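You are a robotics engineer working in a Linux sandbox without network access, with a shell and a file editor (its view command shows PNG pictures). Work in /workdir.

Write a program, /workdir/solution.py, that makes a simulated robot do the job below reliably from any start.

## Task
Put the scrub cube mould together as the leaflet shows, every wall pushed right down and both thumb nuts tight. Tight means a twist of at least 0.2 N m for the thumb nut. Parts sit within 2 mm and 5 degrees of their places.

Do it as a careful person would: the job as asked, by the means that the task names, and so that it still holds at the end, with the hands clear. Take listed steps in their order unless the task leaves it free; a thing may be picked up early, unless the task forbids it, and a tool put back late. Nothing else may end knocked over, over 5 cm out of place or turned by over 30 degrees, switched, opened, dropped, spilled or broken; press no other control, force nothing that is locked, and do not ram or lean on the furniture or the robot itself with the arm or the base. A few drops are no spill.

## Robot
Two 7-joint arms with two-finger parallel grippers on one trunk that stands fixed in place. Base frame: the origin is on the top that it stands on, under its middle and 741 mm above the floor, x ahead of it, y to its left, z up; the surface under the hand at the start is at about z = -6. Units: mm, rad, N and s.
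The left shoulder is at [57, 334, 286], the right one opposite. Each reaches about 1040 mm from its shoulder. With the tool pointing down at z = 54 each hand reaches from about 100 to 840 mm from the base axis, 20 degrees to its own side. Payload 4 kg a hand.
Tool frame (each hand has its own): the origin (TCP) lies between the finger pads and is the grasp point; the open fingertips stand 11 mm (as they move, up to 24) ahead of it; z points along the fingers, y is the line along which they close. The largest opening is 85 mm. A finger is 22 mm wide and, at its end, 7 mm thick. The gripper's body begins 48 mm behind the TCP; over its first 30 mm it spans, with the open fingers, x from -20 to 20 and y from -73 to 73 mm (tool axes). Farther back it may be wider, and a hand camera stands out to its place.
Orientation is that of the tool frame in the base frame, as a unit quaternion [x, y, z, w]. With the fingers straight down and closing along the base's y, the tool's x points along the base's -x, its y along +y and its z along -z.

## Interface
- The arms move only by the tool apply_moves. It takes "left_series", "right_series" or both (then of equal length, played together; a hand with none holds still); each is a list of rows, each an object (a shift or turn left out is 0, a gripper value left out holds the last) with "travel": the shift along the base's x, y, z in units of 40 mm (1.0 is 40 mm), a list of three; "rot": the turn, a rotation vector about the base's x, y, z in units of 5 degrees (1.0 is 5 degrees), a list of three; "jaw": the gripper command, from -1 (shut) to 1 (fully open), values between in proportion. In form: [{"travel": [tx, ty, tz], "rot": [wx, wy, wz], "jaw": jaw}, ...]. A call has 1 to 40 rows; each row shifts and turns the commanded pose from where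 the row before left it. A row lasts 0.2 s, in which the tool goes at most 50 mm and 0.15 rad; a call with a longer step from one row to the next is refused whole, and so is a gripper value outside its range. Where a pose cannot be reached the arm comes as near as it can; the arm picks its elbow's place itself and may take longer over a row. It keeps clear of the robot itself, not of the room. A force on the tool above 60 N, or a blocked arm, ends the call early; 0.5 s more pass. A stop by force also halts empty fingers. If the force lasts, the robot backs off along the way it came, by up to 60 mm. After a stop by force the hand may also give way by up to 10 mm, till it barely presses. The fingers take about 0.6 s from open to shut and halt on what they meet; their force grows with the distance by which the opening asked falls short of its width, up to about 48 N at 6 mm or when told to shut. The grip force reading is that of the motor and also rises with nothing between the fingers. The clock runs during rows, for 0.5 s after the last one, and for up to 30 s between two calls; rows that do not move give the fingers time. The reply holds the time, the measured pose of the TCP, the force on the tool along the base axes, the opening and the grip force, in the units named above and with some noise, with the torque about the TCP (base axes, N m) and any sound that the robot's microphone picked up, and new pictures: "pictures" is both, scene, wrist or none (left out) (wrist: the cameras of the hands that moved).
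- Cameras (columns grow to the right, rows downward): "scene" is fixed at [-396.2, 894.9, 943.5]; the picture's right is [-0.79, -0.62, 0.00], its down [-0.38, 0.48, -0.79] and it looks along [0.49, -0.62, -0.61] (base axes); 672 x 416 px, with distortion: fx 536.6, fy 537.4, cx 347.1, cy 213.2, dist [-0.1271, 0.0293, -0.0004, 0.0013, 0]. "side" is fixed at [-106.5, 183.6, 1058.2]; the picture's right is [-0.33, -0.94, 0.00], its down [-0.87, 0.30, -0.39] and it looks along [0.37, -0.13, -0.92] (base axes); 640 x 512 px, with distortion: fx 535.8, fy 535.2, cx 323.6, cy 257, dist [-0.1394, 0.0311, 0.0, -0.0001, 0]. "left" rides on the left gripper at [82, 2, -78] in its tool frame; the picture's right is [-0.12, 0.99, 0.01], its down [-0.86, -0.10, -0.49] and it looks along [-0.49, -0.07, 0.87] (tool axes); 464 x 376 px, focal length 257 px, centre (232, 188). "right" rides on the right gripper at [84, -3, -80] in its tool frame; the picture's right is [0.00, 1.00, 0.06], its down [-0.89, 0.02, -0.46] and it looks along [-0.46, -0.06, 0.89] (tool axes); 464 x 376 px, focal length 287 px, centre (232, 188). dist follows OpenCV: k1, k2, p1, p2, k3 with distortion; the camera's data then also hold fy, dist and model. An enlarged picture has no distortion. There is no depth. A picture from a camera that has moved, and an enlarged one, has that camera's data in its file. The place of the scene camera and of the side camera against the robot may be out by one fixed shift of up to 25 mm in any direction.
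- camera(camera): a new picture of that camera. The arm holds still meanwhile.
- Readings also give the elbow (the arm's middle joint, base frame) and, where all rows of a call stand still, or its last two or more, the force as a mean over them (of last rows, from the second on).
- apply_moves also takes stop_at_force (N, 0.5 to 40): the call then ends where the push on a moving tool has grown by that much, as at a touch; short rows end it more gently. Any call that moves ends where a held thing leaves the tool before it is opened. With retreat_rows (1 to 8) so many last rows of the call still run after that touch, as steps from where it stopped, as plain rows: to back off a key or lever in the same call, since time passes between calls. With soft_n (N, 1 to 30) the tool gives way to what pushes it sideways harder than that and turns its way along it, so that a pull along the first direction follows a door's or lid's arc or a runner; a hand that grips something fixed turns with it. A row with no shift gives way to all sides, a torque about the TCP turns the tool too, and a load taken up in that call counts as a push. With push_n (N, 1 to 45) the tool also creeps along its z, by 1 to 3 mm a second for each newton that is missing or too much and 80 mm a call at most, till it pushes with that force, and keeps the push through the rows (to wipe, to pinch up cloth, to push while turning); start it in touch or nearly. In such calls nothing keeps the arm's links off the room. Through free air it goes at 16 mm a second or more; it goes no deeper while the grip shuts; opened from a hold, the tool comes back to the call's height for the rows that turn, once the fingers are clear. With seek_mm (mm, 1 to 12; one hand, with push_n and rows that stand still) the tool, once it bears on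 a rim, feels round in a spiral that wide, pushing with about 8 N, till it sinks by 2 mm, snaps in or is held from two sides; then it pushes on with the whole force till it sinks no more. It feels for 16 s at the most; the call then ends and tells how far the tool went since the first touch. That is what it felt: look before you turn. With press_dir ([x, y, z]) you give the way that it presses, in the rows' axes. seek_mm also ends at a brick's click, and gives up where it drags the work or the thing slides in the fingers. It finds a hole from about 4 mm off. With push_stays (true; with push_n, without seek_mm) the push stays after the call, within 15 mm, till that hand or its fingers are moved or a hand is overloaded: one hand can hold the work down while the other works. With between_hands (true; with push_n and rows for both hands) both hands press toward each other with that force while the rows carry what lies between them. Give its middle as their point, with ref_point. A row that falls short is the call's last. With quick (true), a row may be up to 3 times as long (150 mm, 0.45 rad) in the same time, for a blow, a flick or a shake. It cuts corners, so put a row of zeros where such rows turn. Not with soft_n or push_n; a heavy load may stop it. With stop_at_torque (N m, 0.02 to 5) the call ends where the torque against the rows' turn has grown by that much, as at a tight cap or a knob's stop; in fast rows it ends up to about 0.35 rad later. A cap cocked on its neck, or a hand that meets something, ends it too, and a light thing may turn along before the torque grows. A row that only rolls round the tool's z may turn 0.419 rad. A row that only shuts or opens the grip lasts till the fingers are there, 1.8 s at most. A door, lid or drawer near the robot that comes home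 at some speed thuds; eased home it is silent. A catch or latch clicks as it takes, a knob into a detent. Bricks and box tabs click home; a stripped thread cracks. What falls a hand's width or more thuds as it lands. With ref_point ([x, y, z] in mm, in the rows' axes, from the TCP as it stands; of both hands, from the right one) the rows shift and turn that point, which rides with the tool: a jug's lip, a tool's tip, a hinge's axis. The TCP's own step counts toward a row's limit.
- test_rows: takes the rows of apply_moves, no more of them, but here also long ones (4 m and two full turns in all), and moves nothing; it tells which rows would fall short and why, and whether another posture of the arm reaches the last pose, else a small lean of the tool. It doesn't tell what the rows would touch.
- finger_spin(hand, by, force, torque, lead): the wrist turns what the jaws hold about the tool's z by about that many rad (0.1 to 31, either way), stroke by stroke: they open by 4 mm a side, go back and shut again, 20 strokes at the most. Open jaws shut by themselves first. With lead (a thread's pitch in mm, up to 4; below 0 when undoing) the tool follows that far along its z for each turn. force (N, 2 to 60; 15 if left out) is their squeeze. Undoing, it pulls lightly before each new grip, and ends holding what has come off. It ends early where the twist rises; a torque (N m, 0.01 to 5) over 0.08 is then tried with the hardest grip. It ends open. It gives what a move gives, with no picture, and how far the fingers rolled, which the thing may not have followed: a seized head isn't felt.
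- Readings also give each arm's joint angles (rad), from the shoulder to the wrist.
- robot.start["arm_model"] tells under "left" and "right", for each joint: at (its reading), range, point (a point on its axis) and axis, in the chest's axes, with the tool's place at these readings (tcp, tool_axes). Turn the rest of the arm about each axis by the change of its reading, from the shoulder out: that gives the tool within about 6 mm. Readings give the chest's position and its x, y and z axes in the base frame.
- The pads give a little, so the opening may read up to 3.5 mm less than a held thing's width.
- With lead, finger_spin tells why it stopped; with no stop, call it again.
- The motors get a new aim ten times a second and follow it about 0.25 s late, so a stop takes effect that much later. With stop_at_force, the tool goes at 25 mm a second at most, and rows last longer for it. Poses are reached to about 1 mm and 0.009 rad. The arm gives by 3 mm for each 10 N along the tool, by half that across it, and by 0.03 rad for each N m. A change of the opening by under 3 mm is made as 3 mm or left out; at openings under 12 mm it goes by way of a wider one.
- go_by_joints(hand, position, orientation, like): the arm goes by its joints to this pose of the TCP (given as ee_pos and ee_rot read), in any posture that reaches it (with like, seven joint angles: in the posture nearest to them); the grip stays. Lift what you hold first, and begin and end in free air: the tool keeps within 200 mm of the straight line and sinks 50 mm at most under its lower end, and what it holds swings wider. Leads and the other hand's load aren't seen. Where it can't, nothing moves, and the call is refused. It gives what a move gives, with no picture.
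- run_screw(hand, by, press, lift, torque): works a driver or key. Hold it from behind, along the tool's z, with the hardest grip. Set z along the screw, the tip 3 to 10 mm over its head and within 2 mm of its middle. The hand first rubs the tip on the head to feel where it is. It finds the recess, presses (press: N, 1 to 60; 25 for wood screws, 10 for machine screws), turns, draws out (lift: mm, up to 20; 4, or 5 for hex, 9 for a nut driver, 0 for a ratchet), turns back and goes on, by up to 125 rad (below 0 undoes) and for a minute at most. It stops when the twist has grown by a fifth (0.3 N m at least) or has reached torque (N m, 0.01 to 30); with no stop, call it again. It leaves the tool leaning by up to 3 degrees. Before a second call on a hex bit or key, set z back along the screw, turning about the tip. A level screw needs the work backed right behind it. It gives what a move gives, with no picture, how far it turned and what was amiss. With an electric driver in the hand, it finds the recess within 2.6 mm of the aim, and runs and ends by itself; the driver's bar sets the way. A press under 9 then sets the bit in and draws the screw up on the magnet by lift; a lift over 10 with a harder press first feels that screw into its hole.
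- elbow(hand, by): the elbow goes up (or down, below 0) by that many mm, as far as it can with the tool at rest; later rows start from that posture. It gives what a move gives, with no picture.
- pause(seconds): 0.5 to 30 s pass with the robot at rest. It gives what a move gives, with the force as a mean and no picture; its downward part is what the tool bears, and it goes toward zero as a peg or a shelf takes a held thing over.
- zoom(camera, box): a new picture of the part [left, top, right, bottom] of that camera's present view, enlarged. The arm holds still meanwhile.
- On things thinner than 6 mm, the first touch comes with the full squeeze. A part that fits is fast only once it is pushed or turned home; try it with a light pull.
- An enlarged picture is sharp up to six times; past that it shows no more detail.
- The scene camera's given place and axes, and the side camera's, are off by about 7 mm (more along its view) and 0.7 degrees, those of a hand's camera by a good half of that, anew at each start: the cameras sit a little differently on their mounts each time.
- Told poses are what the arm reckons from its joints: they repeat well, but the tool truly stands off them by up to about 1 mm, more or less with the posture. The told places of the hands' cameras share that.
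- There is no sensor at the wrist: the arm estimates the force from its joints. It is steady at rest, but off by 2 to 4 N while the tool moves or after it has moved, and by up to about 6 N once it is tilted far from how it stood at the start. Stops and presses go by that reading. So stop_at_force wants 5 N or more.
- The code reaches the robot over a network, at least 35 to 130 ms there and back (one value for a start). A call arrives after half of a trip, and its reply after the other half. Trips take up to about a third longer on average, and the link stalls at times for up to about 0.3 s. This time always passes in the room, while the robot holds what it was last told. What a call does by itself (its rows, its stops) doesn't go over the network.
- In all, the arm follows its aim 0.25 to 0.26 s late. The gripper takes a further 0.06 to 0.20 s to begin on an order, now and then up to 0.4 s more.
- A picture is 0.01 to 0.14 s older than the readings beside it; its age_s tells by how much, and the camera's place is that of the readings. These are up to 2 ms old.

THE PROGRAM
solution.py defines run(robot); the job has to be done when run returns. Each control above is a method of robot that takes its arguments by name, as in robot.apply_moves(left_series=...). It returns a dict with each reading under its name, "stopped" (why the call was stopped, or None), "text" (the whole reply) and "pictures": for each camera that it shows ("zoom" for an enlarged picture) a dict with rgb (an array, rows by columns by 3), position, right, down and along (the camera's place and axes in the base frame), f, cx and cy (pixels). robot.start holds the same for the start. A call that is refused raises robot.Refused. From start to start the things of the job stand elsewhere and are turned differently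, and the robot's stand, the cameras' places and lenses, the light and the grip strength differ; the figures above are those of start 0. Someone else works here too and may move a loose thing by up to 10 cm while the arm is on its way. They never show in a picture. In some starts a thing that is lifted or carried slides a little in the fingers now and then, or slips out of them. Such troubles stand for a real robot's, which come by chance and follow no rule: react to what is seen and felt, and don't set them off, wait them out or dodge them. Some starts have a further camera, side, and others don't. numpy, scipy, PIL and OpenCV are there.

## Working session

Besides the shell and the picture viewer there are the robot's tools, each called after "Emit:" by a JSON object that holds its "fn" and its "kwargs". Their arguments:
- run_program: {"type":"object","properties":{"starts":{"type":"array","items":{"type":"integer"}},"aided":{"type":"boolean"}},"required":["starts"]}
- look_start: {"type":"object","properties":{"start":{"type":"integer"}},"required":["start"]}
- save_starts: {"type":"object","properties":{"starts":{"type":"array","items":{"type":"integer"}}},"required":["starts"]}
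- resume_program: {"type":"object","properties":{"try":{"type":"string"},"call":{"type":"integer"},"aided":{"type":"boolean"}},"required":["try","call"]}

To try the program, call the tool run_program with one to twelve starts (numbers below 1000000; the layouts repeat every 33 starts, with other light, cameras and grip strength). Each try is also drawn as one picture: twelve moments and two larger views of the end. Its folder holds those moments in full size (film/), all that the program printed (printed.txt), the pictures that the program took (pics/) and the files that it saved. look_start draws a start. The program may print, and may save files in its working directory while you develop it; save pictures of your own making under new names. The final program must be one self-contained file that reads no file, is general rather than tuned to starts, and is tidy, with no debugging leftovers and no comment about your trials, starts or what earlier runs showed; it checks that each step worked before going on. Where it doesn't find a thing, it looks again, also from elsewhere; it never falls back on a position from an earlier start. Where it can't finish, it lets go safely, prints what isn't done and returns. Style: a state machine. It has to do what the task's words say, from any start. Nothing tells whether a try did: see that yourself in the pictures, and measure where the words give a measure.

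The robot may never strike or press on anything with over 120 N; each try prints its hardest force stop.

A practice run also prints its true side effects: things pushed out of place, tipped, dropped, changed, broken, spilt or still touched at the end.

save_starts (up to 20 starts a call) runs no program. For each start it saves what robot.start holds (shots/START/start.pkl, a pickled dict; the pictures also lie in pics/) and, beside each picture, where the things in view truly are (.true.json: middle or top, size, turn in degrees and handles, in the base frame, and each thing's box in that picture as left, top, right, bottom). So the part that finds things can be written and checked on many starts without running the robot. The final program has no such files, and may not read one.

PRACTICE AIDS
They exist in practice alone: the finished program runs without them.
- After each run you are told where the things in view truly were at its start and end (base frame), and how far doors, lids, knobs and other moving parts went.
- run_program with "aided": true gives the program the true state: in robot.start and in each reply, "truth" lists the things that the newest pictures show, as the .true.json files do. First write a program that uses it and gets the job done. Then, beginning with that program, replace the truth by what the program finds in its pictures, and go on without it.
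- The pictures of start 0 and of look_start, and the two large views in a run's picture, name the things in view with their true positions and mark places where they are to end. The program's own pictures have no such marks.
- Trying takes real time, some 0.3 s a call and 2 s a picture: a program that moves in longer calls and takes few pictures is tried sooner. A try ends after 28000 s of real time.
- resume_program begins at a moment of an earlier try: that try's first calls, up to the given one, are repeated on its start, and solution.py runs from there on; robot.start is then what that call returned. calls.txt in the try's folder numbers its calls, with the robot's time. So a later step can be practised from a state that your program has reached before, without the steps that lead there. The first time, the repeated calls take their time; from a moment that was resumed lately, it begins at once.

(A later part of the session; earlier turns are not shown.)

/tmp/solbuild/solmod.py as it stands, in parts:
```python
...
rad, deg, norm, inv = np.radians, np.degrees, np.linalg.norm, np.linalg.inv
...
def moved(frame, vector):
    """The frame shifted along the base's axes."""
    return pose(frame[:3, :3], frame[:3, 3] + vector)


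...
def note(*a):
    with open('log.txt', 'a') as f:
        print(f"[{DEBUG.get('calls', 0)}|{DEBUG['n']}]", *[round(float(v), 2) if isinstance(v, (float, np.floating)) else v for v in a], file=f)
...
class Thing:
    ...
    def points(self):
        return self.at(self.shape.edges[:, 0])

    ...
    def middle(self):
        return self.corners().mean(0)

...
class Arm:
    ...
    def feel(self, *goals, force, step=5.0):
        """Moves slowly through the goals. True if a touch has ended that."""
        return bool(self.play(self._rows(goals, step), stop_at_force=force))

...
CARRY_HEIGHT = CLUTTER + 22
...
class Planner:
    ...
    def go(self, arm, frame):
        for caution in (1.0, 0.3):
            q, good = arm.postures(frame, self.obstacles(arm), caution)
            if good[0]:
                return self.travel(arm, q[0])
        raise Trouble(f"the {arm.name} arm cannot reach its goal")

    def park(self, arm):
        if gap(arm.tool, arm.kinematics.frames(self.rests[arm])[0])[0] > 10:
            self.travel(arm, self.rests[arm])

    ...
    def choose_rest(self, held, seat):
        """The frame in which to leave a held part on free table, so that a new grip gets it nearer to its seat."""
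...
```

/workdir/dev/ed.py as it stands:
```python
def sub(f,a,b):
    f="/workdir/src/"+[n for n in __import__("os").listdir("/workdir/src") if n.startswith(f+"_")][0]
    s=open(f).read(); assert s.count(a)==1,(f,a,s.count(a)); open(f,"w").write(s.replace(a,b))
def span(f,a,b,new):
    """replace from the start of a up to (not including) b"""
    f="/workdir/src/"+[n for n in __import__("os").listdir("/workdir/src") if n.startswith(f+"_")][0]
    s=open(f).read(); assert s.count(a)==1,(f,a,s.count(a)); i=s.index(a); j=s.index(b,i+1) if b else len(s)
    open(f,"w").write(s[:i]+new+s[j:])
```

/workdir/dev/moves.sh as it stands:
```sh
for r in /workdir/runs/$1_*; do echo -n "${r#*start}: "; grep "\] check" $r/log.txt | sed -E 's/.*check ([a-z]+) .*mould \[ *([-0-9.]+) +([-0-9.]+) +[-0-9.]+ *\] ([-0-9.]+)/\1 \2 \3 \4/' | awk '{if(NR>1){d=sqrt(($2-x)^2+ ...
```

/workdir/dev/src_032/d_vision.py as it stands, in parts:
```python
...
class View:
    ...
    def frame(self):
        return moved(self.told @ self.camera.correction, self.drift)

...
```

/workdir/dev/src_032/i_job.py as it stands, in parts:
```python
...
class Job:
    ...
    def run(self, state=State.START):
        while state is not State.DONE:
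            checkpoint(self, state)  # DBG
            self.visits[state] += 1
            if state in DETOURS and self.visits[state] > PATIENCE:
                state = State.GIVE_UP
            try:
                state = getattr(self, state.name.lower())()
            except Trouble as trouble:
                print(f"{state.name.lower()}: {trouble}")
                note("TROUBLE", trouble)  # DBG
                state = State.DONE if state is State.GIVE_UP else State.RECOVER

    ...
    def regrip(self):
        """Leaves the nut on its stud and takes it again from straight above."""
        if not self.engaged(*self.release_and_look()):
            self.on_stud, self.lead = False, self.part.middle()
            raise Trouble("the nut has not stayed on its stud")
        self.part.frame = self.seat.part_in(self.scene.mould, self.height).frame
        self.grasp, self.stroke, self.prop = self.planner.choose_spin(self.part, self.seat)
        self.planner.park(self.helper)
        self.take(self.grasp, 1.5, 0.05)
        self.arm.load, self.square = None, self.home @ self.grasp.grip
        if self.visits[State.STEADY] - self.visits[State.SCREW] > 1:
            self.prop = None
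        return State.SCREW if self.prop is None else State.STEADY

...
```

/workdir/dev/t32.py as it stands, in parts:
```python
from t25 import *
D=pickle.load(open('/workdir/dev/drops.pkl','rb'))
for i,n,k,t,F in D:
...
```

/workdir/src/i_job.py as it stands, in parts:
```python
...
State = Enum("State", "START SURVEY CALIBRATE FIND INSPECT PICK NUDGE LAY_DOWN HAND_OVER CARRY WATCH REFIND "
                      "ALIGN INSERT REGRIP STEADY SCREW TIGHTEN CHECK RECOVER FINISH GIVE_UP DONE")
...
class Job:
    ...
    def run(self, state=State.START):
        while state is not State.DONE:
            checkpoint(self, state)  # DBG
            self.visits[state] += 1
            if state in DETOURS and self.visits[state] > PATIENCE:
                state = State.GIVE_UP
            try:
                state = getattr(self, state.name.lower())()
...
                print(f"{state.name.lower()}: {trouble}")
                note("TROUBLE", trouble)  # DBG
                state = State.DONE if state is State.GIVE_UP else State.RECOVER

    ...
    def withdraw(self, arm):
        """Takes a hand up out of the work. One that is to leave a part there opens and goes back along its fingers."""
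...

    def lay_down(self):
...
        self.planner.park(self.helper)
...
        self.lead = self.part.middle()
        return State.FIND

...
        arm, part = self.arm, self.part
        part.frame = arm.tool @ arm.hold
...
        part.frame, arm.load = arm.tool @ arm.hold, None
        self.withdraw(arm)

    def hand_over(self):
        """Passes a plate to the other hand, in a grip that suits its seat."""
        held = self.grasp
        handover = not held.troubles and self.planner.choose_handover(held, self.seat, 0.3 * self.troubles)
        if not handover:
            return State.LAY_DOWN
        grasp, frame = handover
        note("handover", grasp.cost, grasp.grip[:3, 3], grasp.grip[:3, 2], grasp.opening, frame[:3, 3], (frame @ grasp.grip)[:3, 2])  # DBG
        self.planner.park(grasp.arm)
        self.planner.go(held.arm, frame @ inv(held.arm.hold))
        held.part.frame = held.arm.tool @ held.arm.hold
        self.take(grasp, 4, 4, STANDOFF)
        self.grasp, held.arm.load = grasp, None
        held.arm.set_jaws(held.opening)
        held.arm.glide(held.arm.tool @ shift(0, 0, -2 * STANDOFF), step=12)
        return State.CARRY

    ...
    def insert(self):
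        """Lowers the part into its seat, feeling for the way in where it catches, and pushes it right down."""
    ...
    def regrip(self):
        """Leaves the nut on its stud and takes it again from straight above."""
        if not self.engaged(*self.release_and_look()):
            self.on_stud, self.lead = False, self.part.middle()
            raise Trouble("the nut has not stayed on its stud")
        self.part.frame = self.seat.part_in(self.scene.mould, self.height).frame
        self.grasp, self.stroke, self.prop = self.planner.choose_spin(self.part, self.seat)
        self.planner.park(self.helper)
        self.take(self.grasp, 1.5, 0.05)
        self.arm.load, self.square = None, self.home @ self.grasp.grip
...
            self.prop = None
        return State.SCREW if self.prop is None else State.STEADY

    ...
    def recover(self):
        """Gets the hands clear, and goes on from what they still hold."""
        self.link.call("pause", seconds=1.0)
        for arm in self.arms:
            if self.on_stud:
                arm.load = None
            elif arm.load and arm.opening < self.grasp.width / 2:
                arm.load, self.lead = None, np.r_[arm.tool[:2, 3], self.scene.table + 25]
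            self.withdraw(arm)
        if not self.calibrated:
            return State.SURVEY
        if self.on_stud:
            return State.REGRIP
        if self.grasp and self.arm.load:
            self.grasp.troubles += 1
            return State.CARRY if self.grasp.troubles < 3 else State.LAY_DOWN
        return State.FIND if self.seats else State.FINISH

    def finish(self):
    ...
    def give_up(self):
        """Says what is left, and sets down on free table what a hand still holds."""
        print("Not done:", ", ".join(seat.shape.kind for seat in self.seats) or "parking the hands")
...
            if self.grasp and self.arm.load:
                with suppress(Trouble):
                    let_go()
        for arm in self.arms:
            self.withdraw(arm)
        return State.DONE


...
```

```bash
cd /workdir && cat > /tmp/e1.py <<'EOF'
import sys; sys.path.insert(0,'/workdir/dev')
from ed import *
sub('i','        if self.visits[State.STEADY] - self.visits[State.SCREW] > 1:\n','        if self.visits[State.STEADY] > self.visits[State.SCREW]:\n')
sub('i','            except Trouble as trouble:','            except (Trouble, ValueError) as trouble:')
span('i','    def lay_down(self):','    def hand_over(self):','''    def lay_down(self):
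        """Leaves the part on free table, for a new grip."""
        down = self.planner.choose_rest(self.grasp, self.seat) @ inv(self.arm.hold)
        self.planner.park(self.helper)
        self.planner.go(self.arm, moved(down, CARRY_HEIGHT * Z))
        self.set_down()
        note("laid", self.part.middle(), "up", self.part.frame[2, 2])  # DBG
        self.lead = self.part.middle()
        return State.FIND

    def set_down(self):
        """Lowers the held part till something bears it, and lets go."""
        arm, part = self.arm, self.part
        part.frame = arm.tool @ arm.hold
        arm.feel(moved(arm.tool, (self.scene.table - part.points()[:, 2].min() - 10) * Z), force=8)
        part.frame, arm.load = arm.tool @ arm.hold, None
        self.withdraw(arm)

''')
sub('i','''        if self.grasp and self.arm.load:
            self.lay_down()
        for arm in self.arms:
            self.withdraw(arm)
''','''        for let_go in (self.lay_down, self.set_down):
            if self.grasp and self.arm.load:
                with suppress(Trouble):
                    let_go()
        for arm in self.arms:
            self.withdraw(arm)
''')
EOF
python /tmp/e1.py
cat src/d_vision.py src/e_search.py
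```

```text
from c_shapes import *  # DEV


# ---------------------------------------------------------------- pictures

VIVID = 14      # the glow from which a pixel counts as having a colour


def told_frame(picture):
    axes = Rotation.from_matrix(np.c_[picture["right"], picture["down"], picture["along"]])
    return pose(axes.as_matrix(), picture["position"])


def sample(image, pixels):
    """The image's values at an array of pixel places."""
    grid = np.float32(pixels.reshape((-1,) + pixels.shape[-2:]))
    values = cv2.remap(image, grid, None, cv2.INTER_CUBIC, borderMode=cv2.BORDER_REPLICATE)
    return values.reshape(pixels.shape[:-1] + image.shape[2:])


class Camera:
    """A hand's camera: where it is told to sit, and what calibration adds to that."""

    def __init__(self, picture, tool):
        self.mount = inv(tool) @ told_frame(picture)
        self.correction = np.eye(4)
        self.balance = np.ones(3, np.float32)
        self.f, self.centre = picture["f"], np.array([picture["cx"], picture["cy"]])
        self.extent = np.array(picture["rgb"].shape[1::-1])

    def balance_white(self, views):
        """Takes the bright half of the pictures, which is mostly table, as neutral."""
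        pixels = np.concatenate([view.image[:220].reshape(-1, 3) for view in views])
        level = pixels.mean(1)
        tint = np.median(pixels[level >= np.median(level)] / level[level >= np.median(level), None], 0)
        self.balance = (1 / tint).astype(np.float32)

    def pixels(self, tool, points):
        local = apply(inv(tool @ self.mount @ self.correction), points)
        return self.f * local[:, :2] / np.maximum(local[:, 2:], 1) + self.centre

    def window(self, tool, points):
        """The box to enlarge so that it holds the points; None where that is most of the view."""
        pixels = np.clip(self.pixels(tool, points), 0, self.extent)
        share = max(((np.ptp(pixels, axis=0) + 30) / self.extent).max(), 0.27)
        if share > 0.85:
            return None
        half = share * self.extent / 2
        middle = np.clip((pixels.min(0) + pixels.max(0)) / 2, half, self.extent - half)
        return [int(v) for v in np.r_[middle - half, middle + half]]


class View:
    """One picture of a hand's camera."""

    def __init__(self, picture, camera, opening):
        self.camera, self.told = camera, told_frame(picture)
        self.f, self.centre = picture["f"], np.array([picture["cx"], picture["cy"]]) - 0.5
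        self.image = cv2.GaussianBlur(np.asarray(picture["rgb"], np.float32), (0, 0), 0.7)
        self.fingers = place(self.told @ inv(camera.mount), finger_boxes(opening))
        self.fingers[:, 4] += (1.5, 0, 1.5)
        self.drift = np.zeros(3)    # during a fit, how far the arm seems to stand off its told place

    @property
    def frame(self):
        return moved(self.told @ self.camera.correction, self.drift)

    @property
    def eye(self):
        return self.frame[:3, 3]

    def project(self, points):
        local = apply(inv(self.frame), points)
        return self.f * local[..., :2] / np.maximum(local[..., 2:], 1) + self.centre

    def cells(self, points):
        """The rows and columns of the pixels nearest to the points."""
        pixels = np.clip(self.project(points) + 0.5, 0, self.camera.extent - 1).astype(int)
        return pixels[..., 1], pixels[..., 0]

    def grain(self, points):
        """Millimetres to a pixel at the points."""
        return np.maximum(apply(inv(self.frame), points)[..., 2], 20) / self.f

    def rays(self, pixels):
        flat = (pixels - self.centre) / self.f
        return np.concatenate([flat, np.ones_like(flat[..., :1])], -1) @ self.frame[:3, :3].T

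    def on_level(self, pixels, z):
        rays = self.rays(pixels)
        return self.eye + rays * (z - self.eye[2]) / np.minimum(rays[..., 2:], -1e-3)

    def slope(self, points, normals):
        """Pixels that the points go along picture normals, for each mm along the base's axes."""
        local = apply(inv(self.frame), points)
        depth = np.maximum(local[..., 2:], 1)
        along = -(normals * local[..., :2]).sum(-1, keepdims=True) / depth
        return self.f / depth * np.concatenate([normals, along], -1) @ self.frame[:3, :3].T

    def inside(self, pixels, rim=4):
        return ((pixels > rim) & (pixels < self.camera.extent - 1 - rim)).all(-1)

    def sees(self, points, blockers=()):
        return self.inside(self.project(points)) & ~hidden(points, self.eye, joined([self.fingers, *blockers]))

    @cached_property
    def glow(self):
        """For each pixel, how light, dark, purple and yellow it is."""
        red, green, blue = np.moveaxis(self.image * self.camera.balance, 2, 0)
        level = 100 * np.log(red + green + blue + 120)
        level -= np.percentile(level[:220], 70)
        chroma = np.maximum([(red + blue) / 2 - green, (red + green) / 2 - blue], 0)
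        return np.dstack([level + VIVID, -level - VIVID, *chroma]).astype(np.float32)

    def covered(self, things):
        """The pixels that the fingers and the things take up."""
        cover = np.zeros(self.image.shape[:2], np.uint8)
        for corners in self.project(corners_of(self.fingers)):
            cv2.fillConvexPoly(cover, cv2.convexHull(np.int32(corners)), 1)
        for thing in things:
            for face in thing.shape.faces:
                cv2.fillPoly(cover, [np.int32(np.round(self.project(thing.at(face))))], 1)
        cover[[0, -1]] = cover[:, [0, -1]] = 1
        return cv2.dilate(cover, np.ones((5, 5))) > 0


# ------------------------------------------------------------ edge fitting

BLUR = 0.3      # pixels by which a picture may swell or shrink a thing's outline
DRIFT = 0.3     # mm by which an arm may stand off its told place


def senses(edges, eyes, ups):
    """For eyes and upward directions in a shape's frame: +1 or -1 by the side of each edge that glows more, else 0."""
    first, second = (eyes @ edges[:, k].T > (edges[:, k] * edges[:, 0]).sum(1) for k in (2, 3))
    lit = ups @ (edges[:, 2] - edges[:, 3]).T
    crease = first & second & (np.abs(lit) > 0.5) & (edges[:, 4, 2] != DARK)
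    return np.float32(first) - second + crease * np.sign(lit), first != second


class Match:
    """Edge points of a thing, and where a picture shows them within `reach` mm."""

    def __init__(self, thing, view, reach, blockers=()):
        self.thing, self.view = thing, view
        self.span = float(np.clip(reach / view.grain(thing.middle()), 2.5, 30))
        edges, pixels, normals, outline = self._visible(blockers)
        offsets, falls = self._search(pixels, normals, edges[:, 4, 2].astype(int)) if len(edges) else np.zeros((2, 0))
        found = falls > 3
        self.tried = len(edges)
        self.model, self.outline = edges[found, 0], outline[found]
        self.pixels = (pixels + normals * offsets[:, None])[found]
        self.normals, self.weights = normals[found], np.minimum(falls[found] / VIVID, 1)

    def _visible(self, blockers):
        """The edge points in sight that no other edge crowds, with normals along which the glow falls."""
        thing, view, axes = self.thing, self.view, self.thing.frame[:3, :3]
        sense, outline = senses(thing.shape.edges, apply(inv(thing.frame), view.eye) / thing.size, axes[2])
        index = np.nonzero(sense)[0]
        index = index[view.sees(thing.points()[index], [thing.boxes(), *blockers])]
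        edges, points = thing.shape.edges[index], thing.points()[index]
        pixels = view.project(points)
        tangents = unit(view.project(points + 0.1 * edges[:, 1] @ axes.T) - pixels) * sense[index, None]
        normals = tangents[:, ::-1] * (-1, 1)
        across = np.abs(normals @ pixels.T - (normals * pixels).sum(1, keepdims=True))
        along = np.abs(tangents @ pixels.T - (tangents * pixels).sum(1, keepdims=True))
        i, j = np.nonzero((across < 3) & (along < 1.4 / view.grain(points)[:, None]))
        crowding = ((norm(np.cross(edges[j, 0] - edges[i, 0], edges[i, 1]), axis=1) > 1.2)
                    & (np.abs((normals[i] * normals[j]).sum(1)) > 0.8))
        clear = ~np.isin(np.arange(len(index)), i[crowding])
        return edges[clear], pixels[clear], normals[clear], outline[index][clear]

    def _search(self, pixels, normals, colours):
        """The best change of colour across each edge point: its offset in pixels, and how far the glow falls there."""
        steps, rows = np.arange(-np.ceil(self.span) - 1.5, np.ceil(self.span) + 2, 0.5), np.arange(len(pixels))
        beside = np.multiply.outer((-1, 0, 1), normals[:, None, ::-1] * (1, -1))
        lines = pixels[:, None] + normals[:, None] * steps[:, None] + beside
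        change = norm(np.gradient(sample(self.view.image, lines).mean(0), axis=1), axis=2)
        glow = sample(self.view.glow, lines).mean(0)[rows, :, colours]
        peak = (change >= np.roll(change, 1, 1)) & (change > np.roll(change, -1, 1)) & (np.abs(steps) <= self.span)
        fall = peak * (np.roll(glow, 3, 1) - np.roll(glow, -3, 1))
        best = (np.minimum(fall, 20) * np.exp(-(steps / self.span) ** 2)).argmax(1)
        before, top, after = (change[rows, (best + k) % len(steps)] for k in (-1, 0, 1))
        between = 0.25 * (before - after) / np.minimum(before - 2 * top + after, -1e-6)
        return steps[best] + np.clip(between, -0.5, 0.5), fall[rows, best]

    def misses(self):
        return ((self.view.project(self.thing.at(self.model)) - self.pixels) * self.normals).sum(1)

    def hits(self):
        return int((np.abs(self.misses()) < max(0.8, 0.3 / self.view.grain(self.thing.middle()))).sum())


class Support:
    """How many edge points were in sight, how many of them are borne out, and by how many pictures."""

    def __init__(self, matches):
        self.tried, self.hits = sum(match.tried for match in matches), sum(match.hits() for match in matches)
        self.share, self.merit = self.hits / (self.tried + 8), self.hits - 0.55 * self.tried
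        self.witnesses = sum(match.hits() > 0.1 * len(match.thing.shape.edges) for match in matches)


class Belief:
    """Where a thing is taken to be, and how surely: in mm and degrees along the axes of `about`."""

    def __init__(self, thing, mm, degrees, about=None):
        self.about = pose(None, thing.middle()) if about is None else about
        self.local = inv(thing.frame) @ self.about
        self.weights = 1 / np.r_[np.broadcast_to(mm, 3), rad(np.broadcast_to(degrees, 3))] ** 2


def solve(thing, matches, belief, size_doubt=None):
    """Moves a thing to fit its matches. Given a doubt of its size, this also calibrates size and camera."""
    views = list(dict.fromkeys(match.view for match in matches))
    camera, size = views[0].camera, thing.size
    doubts = np.r_[6, 6, 8, rad([1, 1, 1]), size_doubt] if size_doubt else np.full(7, 1e-8)
    weights = np.r_[belief.weights, 1 / doubts ** 2, np.full(3 * len(views), DRIFT ** -2 if len(views) > 1 else 1e12)]
    for loosen in (8, 4, 2, 1, 1) if size_doubt else (2, 1, 1):
        anchor = thing.frame @ belief.local
        offsets = [inv(belief.about) @ anchor, camera.correction if size_doubt else pose()]
        state = np.concatenate([np.r_[offset[:3, 3], turn_of(offset[:3, :3])] for offset in offsets]
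                               + [[thing.size - size]] + [view.drift for view in views])
        normal, pull = np.diag(weights), weights * state
        for match in matches:
            points, misses = thing.at(match.model), match.misses()
            slope = match.view.slope(points, match.normals)
            rows = np.zeros((len(points), len(weights)))
            for column, frame, sign in ((0, anchor, 1), (6, match.view.frame, -1)):
                moment = np.cross(points - frame[:3, 3], slope)
                rows[:, column:column + 6] = sign * np.c_[slope @ frame[:3, :3], moment @ frame[:3, :3]]
            rows[:, 12] = (slope * (match.model @ thing.frame[:3, :3].T)).sum(1)
            rows[:, 13 + 3 * views.index(match.view):][:, :3] = -slope
            trust = match.weights / (1 + (misses / (0.2 * match.span * loosen)) ** 2) / 0.7 ** 2
            swell = trust * match.outline / np.sqrt(trust @ match.outline + BLUR ** -2)
            normal += rows.T @ (rows * trust[:, None]) - np.outer(swell @ rows, swell @ rows)
            pull += rows.T @ (trust * misses) - (swell @ rows) * (swell @ misses)
        step = -np.linalg.solve(normal, pull)
        thing.frame = anchor @ pose(turn(step[3:6]), step[:3]) @ inv(belief.local)
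        if size_doubt:
            camera.correction = camera.correction @ pose(turn(step[9:12]), step[6:9])
            thing.size += step[12]
        for view, change in zip(views, step[13:].reshape(-1, 3)):
            view.drift += change


def fit(thing, views, belief, reaches, blockers=(), size_doubt=None):
    """Settles a thing on the pictures' edges, searching ever closer. Returns how well they bear it out.

    A large thing that fits well also sets the pictures right against each other.
    """
    for reach in reaches:
        matches = [Match(thing, view, reach, blockers) for view in views]
        solve(thing, matches, belief, size_doubt)
    result = Support(matches)
    for view in views:
        if result.share > 0.6 and result.hits > 500:
            view.told = moved(view.told, view.drift)
        view.drift[:] = 0
    return result
from d_vision import *  # DEV


# ------------------------------------------------------------------ search

BEARINGS = np.array([turn(Z * 2.4 * k) @ (np.sqrt(1 - z * z), 0, z) for k, z in enumerate(np.linspace(-1, 1, 240))])


class Sketch:
    """Some of a shape's edge points, about its middle, and the bearings from which each one shows."""

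    def __init__(self, shape, size, count):
        thing = Thing(shape, pose(), size)
        self.frame = thing.frame = pose(None, -thing.middle())
        edges = np.float32(shape.edges)
        edges[:, 0] = thing.at(edges[:, 0])
        self.edges = edges[np.random.default_rng(0).permutation(len(edges))[:count]]
        self.shows = np.array([~hidden(self.edges[:, 0], 300 * bearing, thing.boxes()) for bearing in BEARINGS])


class EdgeMap:
    """For each pixel, colour and one of twelve directions, the nearest edge that no known thing explains."""

    def __init__(self, view, shape, known):
        self.view, self.open = view, ~view.covered(known)
        if shape.colour == DARK:
            self.open &= cv2.dilate(view.glow[..., PURPLE:].max(2), np.ones((5, 5))) < VIVID
        self.area = cv2.medianBlur(np.uint8(self.open & (view.glow[..., shape.colour] > VIVID)), 3) > 0
        self.colours = np.unique(shape.edges[:, 4, 2]).astype(int)
        self.nearest = np.full((len(self.colours), 12) + self.open.shape + (2,), -9999, np.int16)
        for table, colour in zip(self.nearest, self.colours):
            glow = cv2.GaussianBlur(view.glow[..., colour], (0, 0), 0.6)
            dx, dy = (cv2.Sobel(glow, cv2.CV_32F, *order) for order in ((1, 0), (0, 1)))
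            edges = (cv2.Canny(np.int16(dx * 8), np.int16(dy * 8), 110, 240, L2gradient=True) > 0) & self.open
            direction = np.arctan2(dx, -dy) * 6 / np.pi
            for k in range(12):
                chosen = edges & (np.abs((direction - k + 6) % 12 - 6) < 0.85)
                if chosen.any():
                    _, labels = cv2.distanceTransformWithLabels(np.uint8(~chosen), cv2.DIST_L2, 5,
                                                                labelType=cv2.DIST_LABEL_PIXEL)
                    table[k] = np.argwhere(chosen)[labels - 1, ::-1]

    def compare(self, sketch, frames, slack):
        """For a shape's edge points at many frames: how far they count, agree and miss (mm), and along what."""
        edges, local = sketch.edges, np.float32(inv(self.view.frame) @ frames)
        eyes = -np.einsum("nij,ni->nj", local[:, :3, :3], local[:, :3, 3])
        sense = senses(edges, eyes, np.float32(frames[:, 2, :3]))[0] * sketch.shows[(eyes @ BEARINGS.T).argmax(1)]
        x, y, z = np.moveaxis(local[:, :3, :3] @ edges[:, 0].T + local[:, :3, 3:], 1, 0)
        tx, ty, tz = np.moveaxis(local[:, :3, :3] @ edges[:, 1].T, 1, 0) * sense
        z = np.maximum(z, 1)
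        x, y = x / z, y / z
        tx, ty = tx - x * tz, ty - y * tz
        u, v = self.view.f * x + float(self.view.centre[0]), self.view.f * y + float(self.view.centre[1])
        row, column = (np.clip(w + 0.5, 0, limit - 1).astype(int) for w, limit in zip((v, u), self.open.shape))
        direction = (np.arctan2(ty, tx) * (6 / np.pi) + 12.5).astype(int) % 12
        nearest = self.nearest[np.searchsorted(self.colours, edges[:, 4, 2]), direction, row, column]
        du, dv = ((w - nearest[..., k]) * z / self.view.f for k, w in enumerate((u, v)))
        length = np.hypot(tx, ty) + 1e-6
        nx, ny = ty / length, -tx / length
        agreement = np.maximum(1 - np.hypot(du, dv) / slack, 0)
        return length * self.open[row, column], agreement, du * nx + dv * ny, (nx, ny, -nx * x - ny * y)


def rate(sketch, frames, maps, slack):
    """The evidence that the pictures give for a shape at each frame."""
    scores = np.zeros(len(frames))
    for edge_map in maps:
        near = np.nonzero(edge_map.view.inside(edge_map.view.project(frames[:, :3, 3]), -120))[0]
        for part in np.array_split(near, len(near) // 1000 + 1):
            counts, agreement = edge_map.compare(sketch, frames[part], slack)[:2]
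            scores[part] += (counts * (agreement - 0.3)).mean(1)
    return scores


def draw_in(sketch, frames, maps, slack, stiffness):
    """One step that takes each frame toward the edges within `slack` mm."""
    normal, pull = np.diag(stiffness), 0
    levers = sketch.edges[:, 0] @ frames[:, :3, :3].transpose(0, 2, 1)
    for edge_map in maps:
        counts, agreement, misses, slope = edge_map.compare(sketch, frames, slack)
        slope = np.stack(slope, 2) @ edge_map.view.frame[:3, :3].T
        rows = np.concatenate([slope, np.cross(levers, slope)], 2)
        trusted = (rows * (counts * agreement)[..., None]).transpose(0, 2, 1)
        normal, pull = normal + trusted @ rows, pull + trusted @ misses[..., None]
    step = -np.linalg.solve(normal, pull)[..., 0]
    frames[:, :3, :3], frames[:, :3, 3] = turn(step[:, 3:]) @ frames[:, :3, :3], frames[:, :3, 3] + step[:, :3]


def search(shape, size, maps, spots, attitudes, level=False, count=8):
    """The likeliest places of a shape and their scores, starting with its middle at each spot in each attitude."""
    if not len(spots):
        return {}
    few, many = Sketch(shape, size, 100), Sketch(shape, size, 260)
    widest = min(14, 0.5 * norm(few.edges[:, 0], axis=1).max())
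    finest = 7.0 if level else max(1.0, 2 * min(m.view.eye[2] / m.view.f for m in maps))
    frames = np.tile(np.eye(4), (len(spots), len(attitudes), 1, 1))
    frames[..., :3, :3], frames[..., :3, 3] = attitudes, spots[:, None]
    scores = rate(few, frames.reshape(-1, 4, 4), maps, widest).reshape(frames.shape[:2])
    scores[scores < np.sort(scores, 1)[:, -4:].min(1, keepdims=True)] = -np.inf
    frames = frames.reshape(-1, 4, 4)[np.argsort(-scores.ravel())[:400]]
    stiffness = (1, 1, 1, 1e9, 1e9, 100) if level else (1, 1, 2, 200, 200, 100)
    for slacks in np.geomspace(widest, finest, 10).reshape(2, -1).tolist():
        for slack in slacks:
            draw_in(many, frames, maps, slack, stiffness)
        scores = rate(many, frames, maps, slack)
        order = np.argsort(-scores)[:150]
        frames, scores = frames[order], scores[order]
    found = {}
    for frame, score in zip(frames, scores):
        thing = Thing(shape, frame @ many.frame, size)
        if len(found) < count and not any(thing.lies_like(other) for other in found):
            found[thing] = score
    return found


def spots_in(maps, heights, spacing):
    """Places over the work surface near which the pictures that have them in view show the colour looked for."""
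    spots = []
    for z in heights:
        places = np.concatenate([m.view.on_level(np.argwhere(m.area)[::3, ::-1], z) for m in maps])
        places = places[(np.abs(places[:, :2] - (300, 0)) < (290, 720)).all(1)]
        cells = np.unique(np.round(places[:, :2] / spacing) @ (1, 1j)) * spacing
        spots.append(np.c_[cells.real, cells.imag, np.full(len(cells), z)])
    spots = np.concatenate(spots)
    denials = showings = 0
    for m in maps:
        cells, reach = m.view.cells(spots), 1.5 * spacing / m.view.grain(spots)
        denials += cv2.distanceTransform(np.uint8(m.open & ~m.area), cv2.DIST_L2, 3)[cells] > reach
        showings += cv2.distanceTransform(np.uint8(~m.area), cv2.DIST_L2, 3)[cells] < reach
    return spots[denials <= (showings >= 2)]


def grid(xs, ys, spacing, z):
    return np.array([(x, y, z) for x in range(*xs, spacing) for y in range(*ys, spacing)])


def attitudes_of(yaws, rolls=(0,)):
    return np.array([turn(Z * rad(yaw)) @ turn(X * rad(roll)) for yaw in yaws for roll in rolls])
```

```bash
cd /workdir && ls && wc -l src/* && cat dev/build.py && head -40 src/a_geom.py
```

```text
dev
pics
runs
shots
solution.py
src
start0
   115 src/a_geom.py
    84 src/b_kin.py
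   285 src/c_shapes.py
   259 src/d_vision.py
   138 src/e_search.py
   221 src/f_arms.py
   147 src/g_scene.py
   335 src/h_plan.py
   532 src/i_job.py
  2116 total
"""build.py [--clean] files...  -> solution.py ; lines ending in '# DEV' always dropped, '# DBG' dropped with --clean"""
import sys,re,glob
args=sys.argv[1:]
clean='--clean' in args
files=[a for a in args if not a.startswith('--')] or sorted(glob.glob('/workdir/src/[a-y]_*.py'))
if not clean and 'dev/dbg.py' not in files: files.insert(1,'/workdir/dev/dbg.py')
out=[]
for f in files:
    t=''.join(l for l in open(f) if not l.rstrip().endswith('# DEV') and not (clean and l.rstrip().endswith('# DBG')))
    out.append(t.strip('\n'))
for a in args:
    if a.startswith('--stop='): out=[t.replace('STOP = -1','STOP = '+a[7:]) for t in out]
    if a.startswith('--resume='):
        import base64; out=[t.replace('RESUME = None','RESUME = '+repr(base64.b64encode(open(glob.glob('/workdir/runs/'+a[9:]+'*')[0],'rb').read()))) for t in out]
open('/workdir/solution.py','w').write('\n\n\n'.join(out)+'\n')
compile(open('/workdir/solution.py').read(),'solution.py','exec')
from collections import Counter, deque
from contextlib import suppress
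from enum import Enum
from functools import cache, cached_property
from itertools import product

import cv2
import numpy as np
from scipy.sparse.csgraph import dijkstra
from scipy.spatial.transform import Rotation

# ---------------------------------------------------------------- geometry

HANDS = ("left", "right")
X, Y, Z = np.eye(3)
CHANCE = np.random.default_rng(0)
rad, deg, norm, inv = np.radians, np.degrees, np.linalg.norm, np.linalg.inv


def unit(v):
    return v / np.maximum(norm(v, axis=-1, keepdims=True), 1e-12)


def turn(vector):
    """Rotation matrices of rotation vectors."""
    return Rotation.from_rotvec(vector).as_matrix()


def turn_of(matrix):
    """Rotation vectors of rotation matrices."""
    return Rotation.from_matrix(matrix).as_rotvec()


def pose(rotation=None, position=(0, 0, 0)):
    result = np.eye(4)
    if rotation is not None:
        result[:3, :3] = rotation
    result[:3, 3] = position
    return result
```

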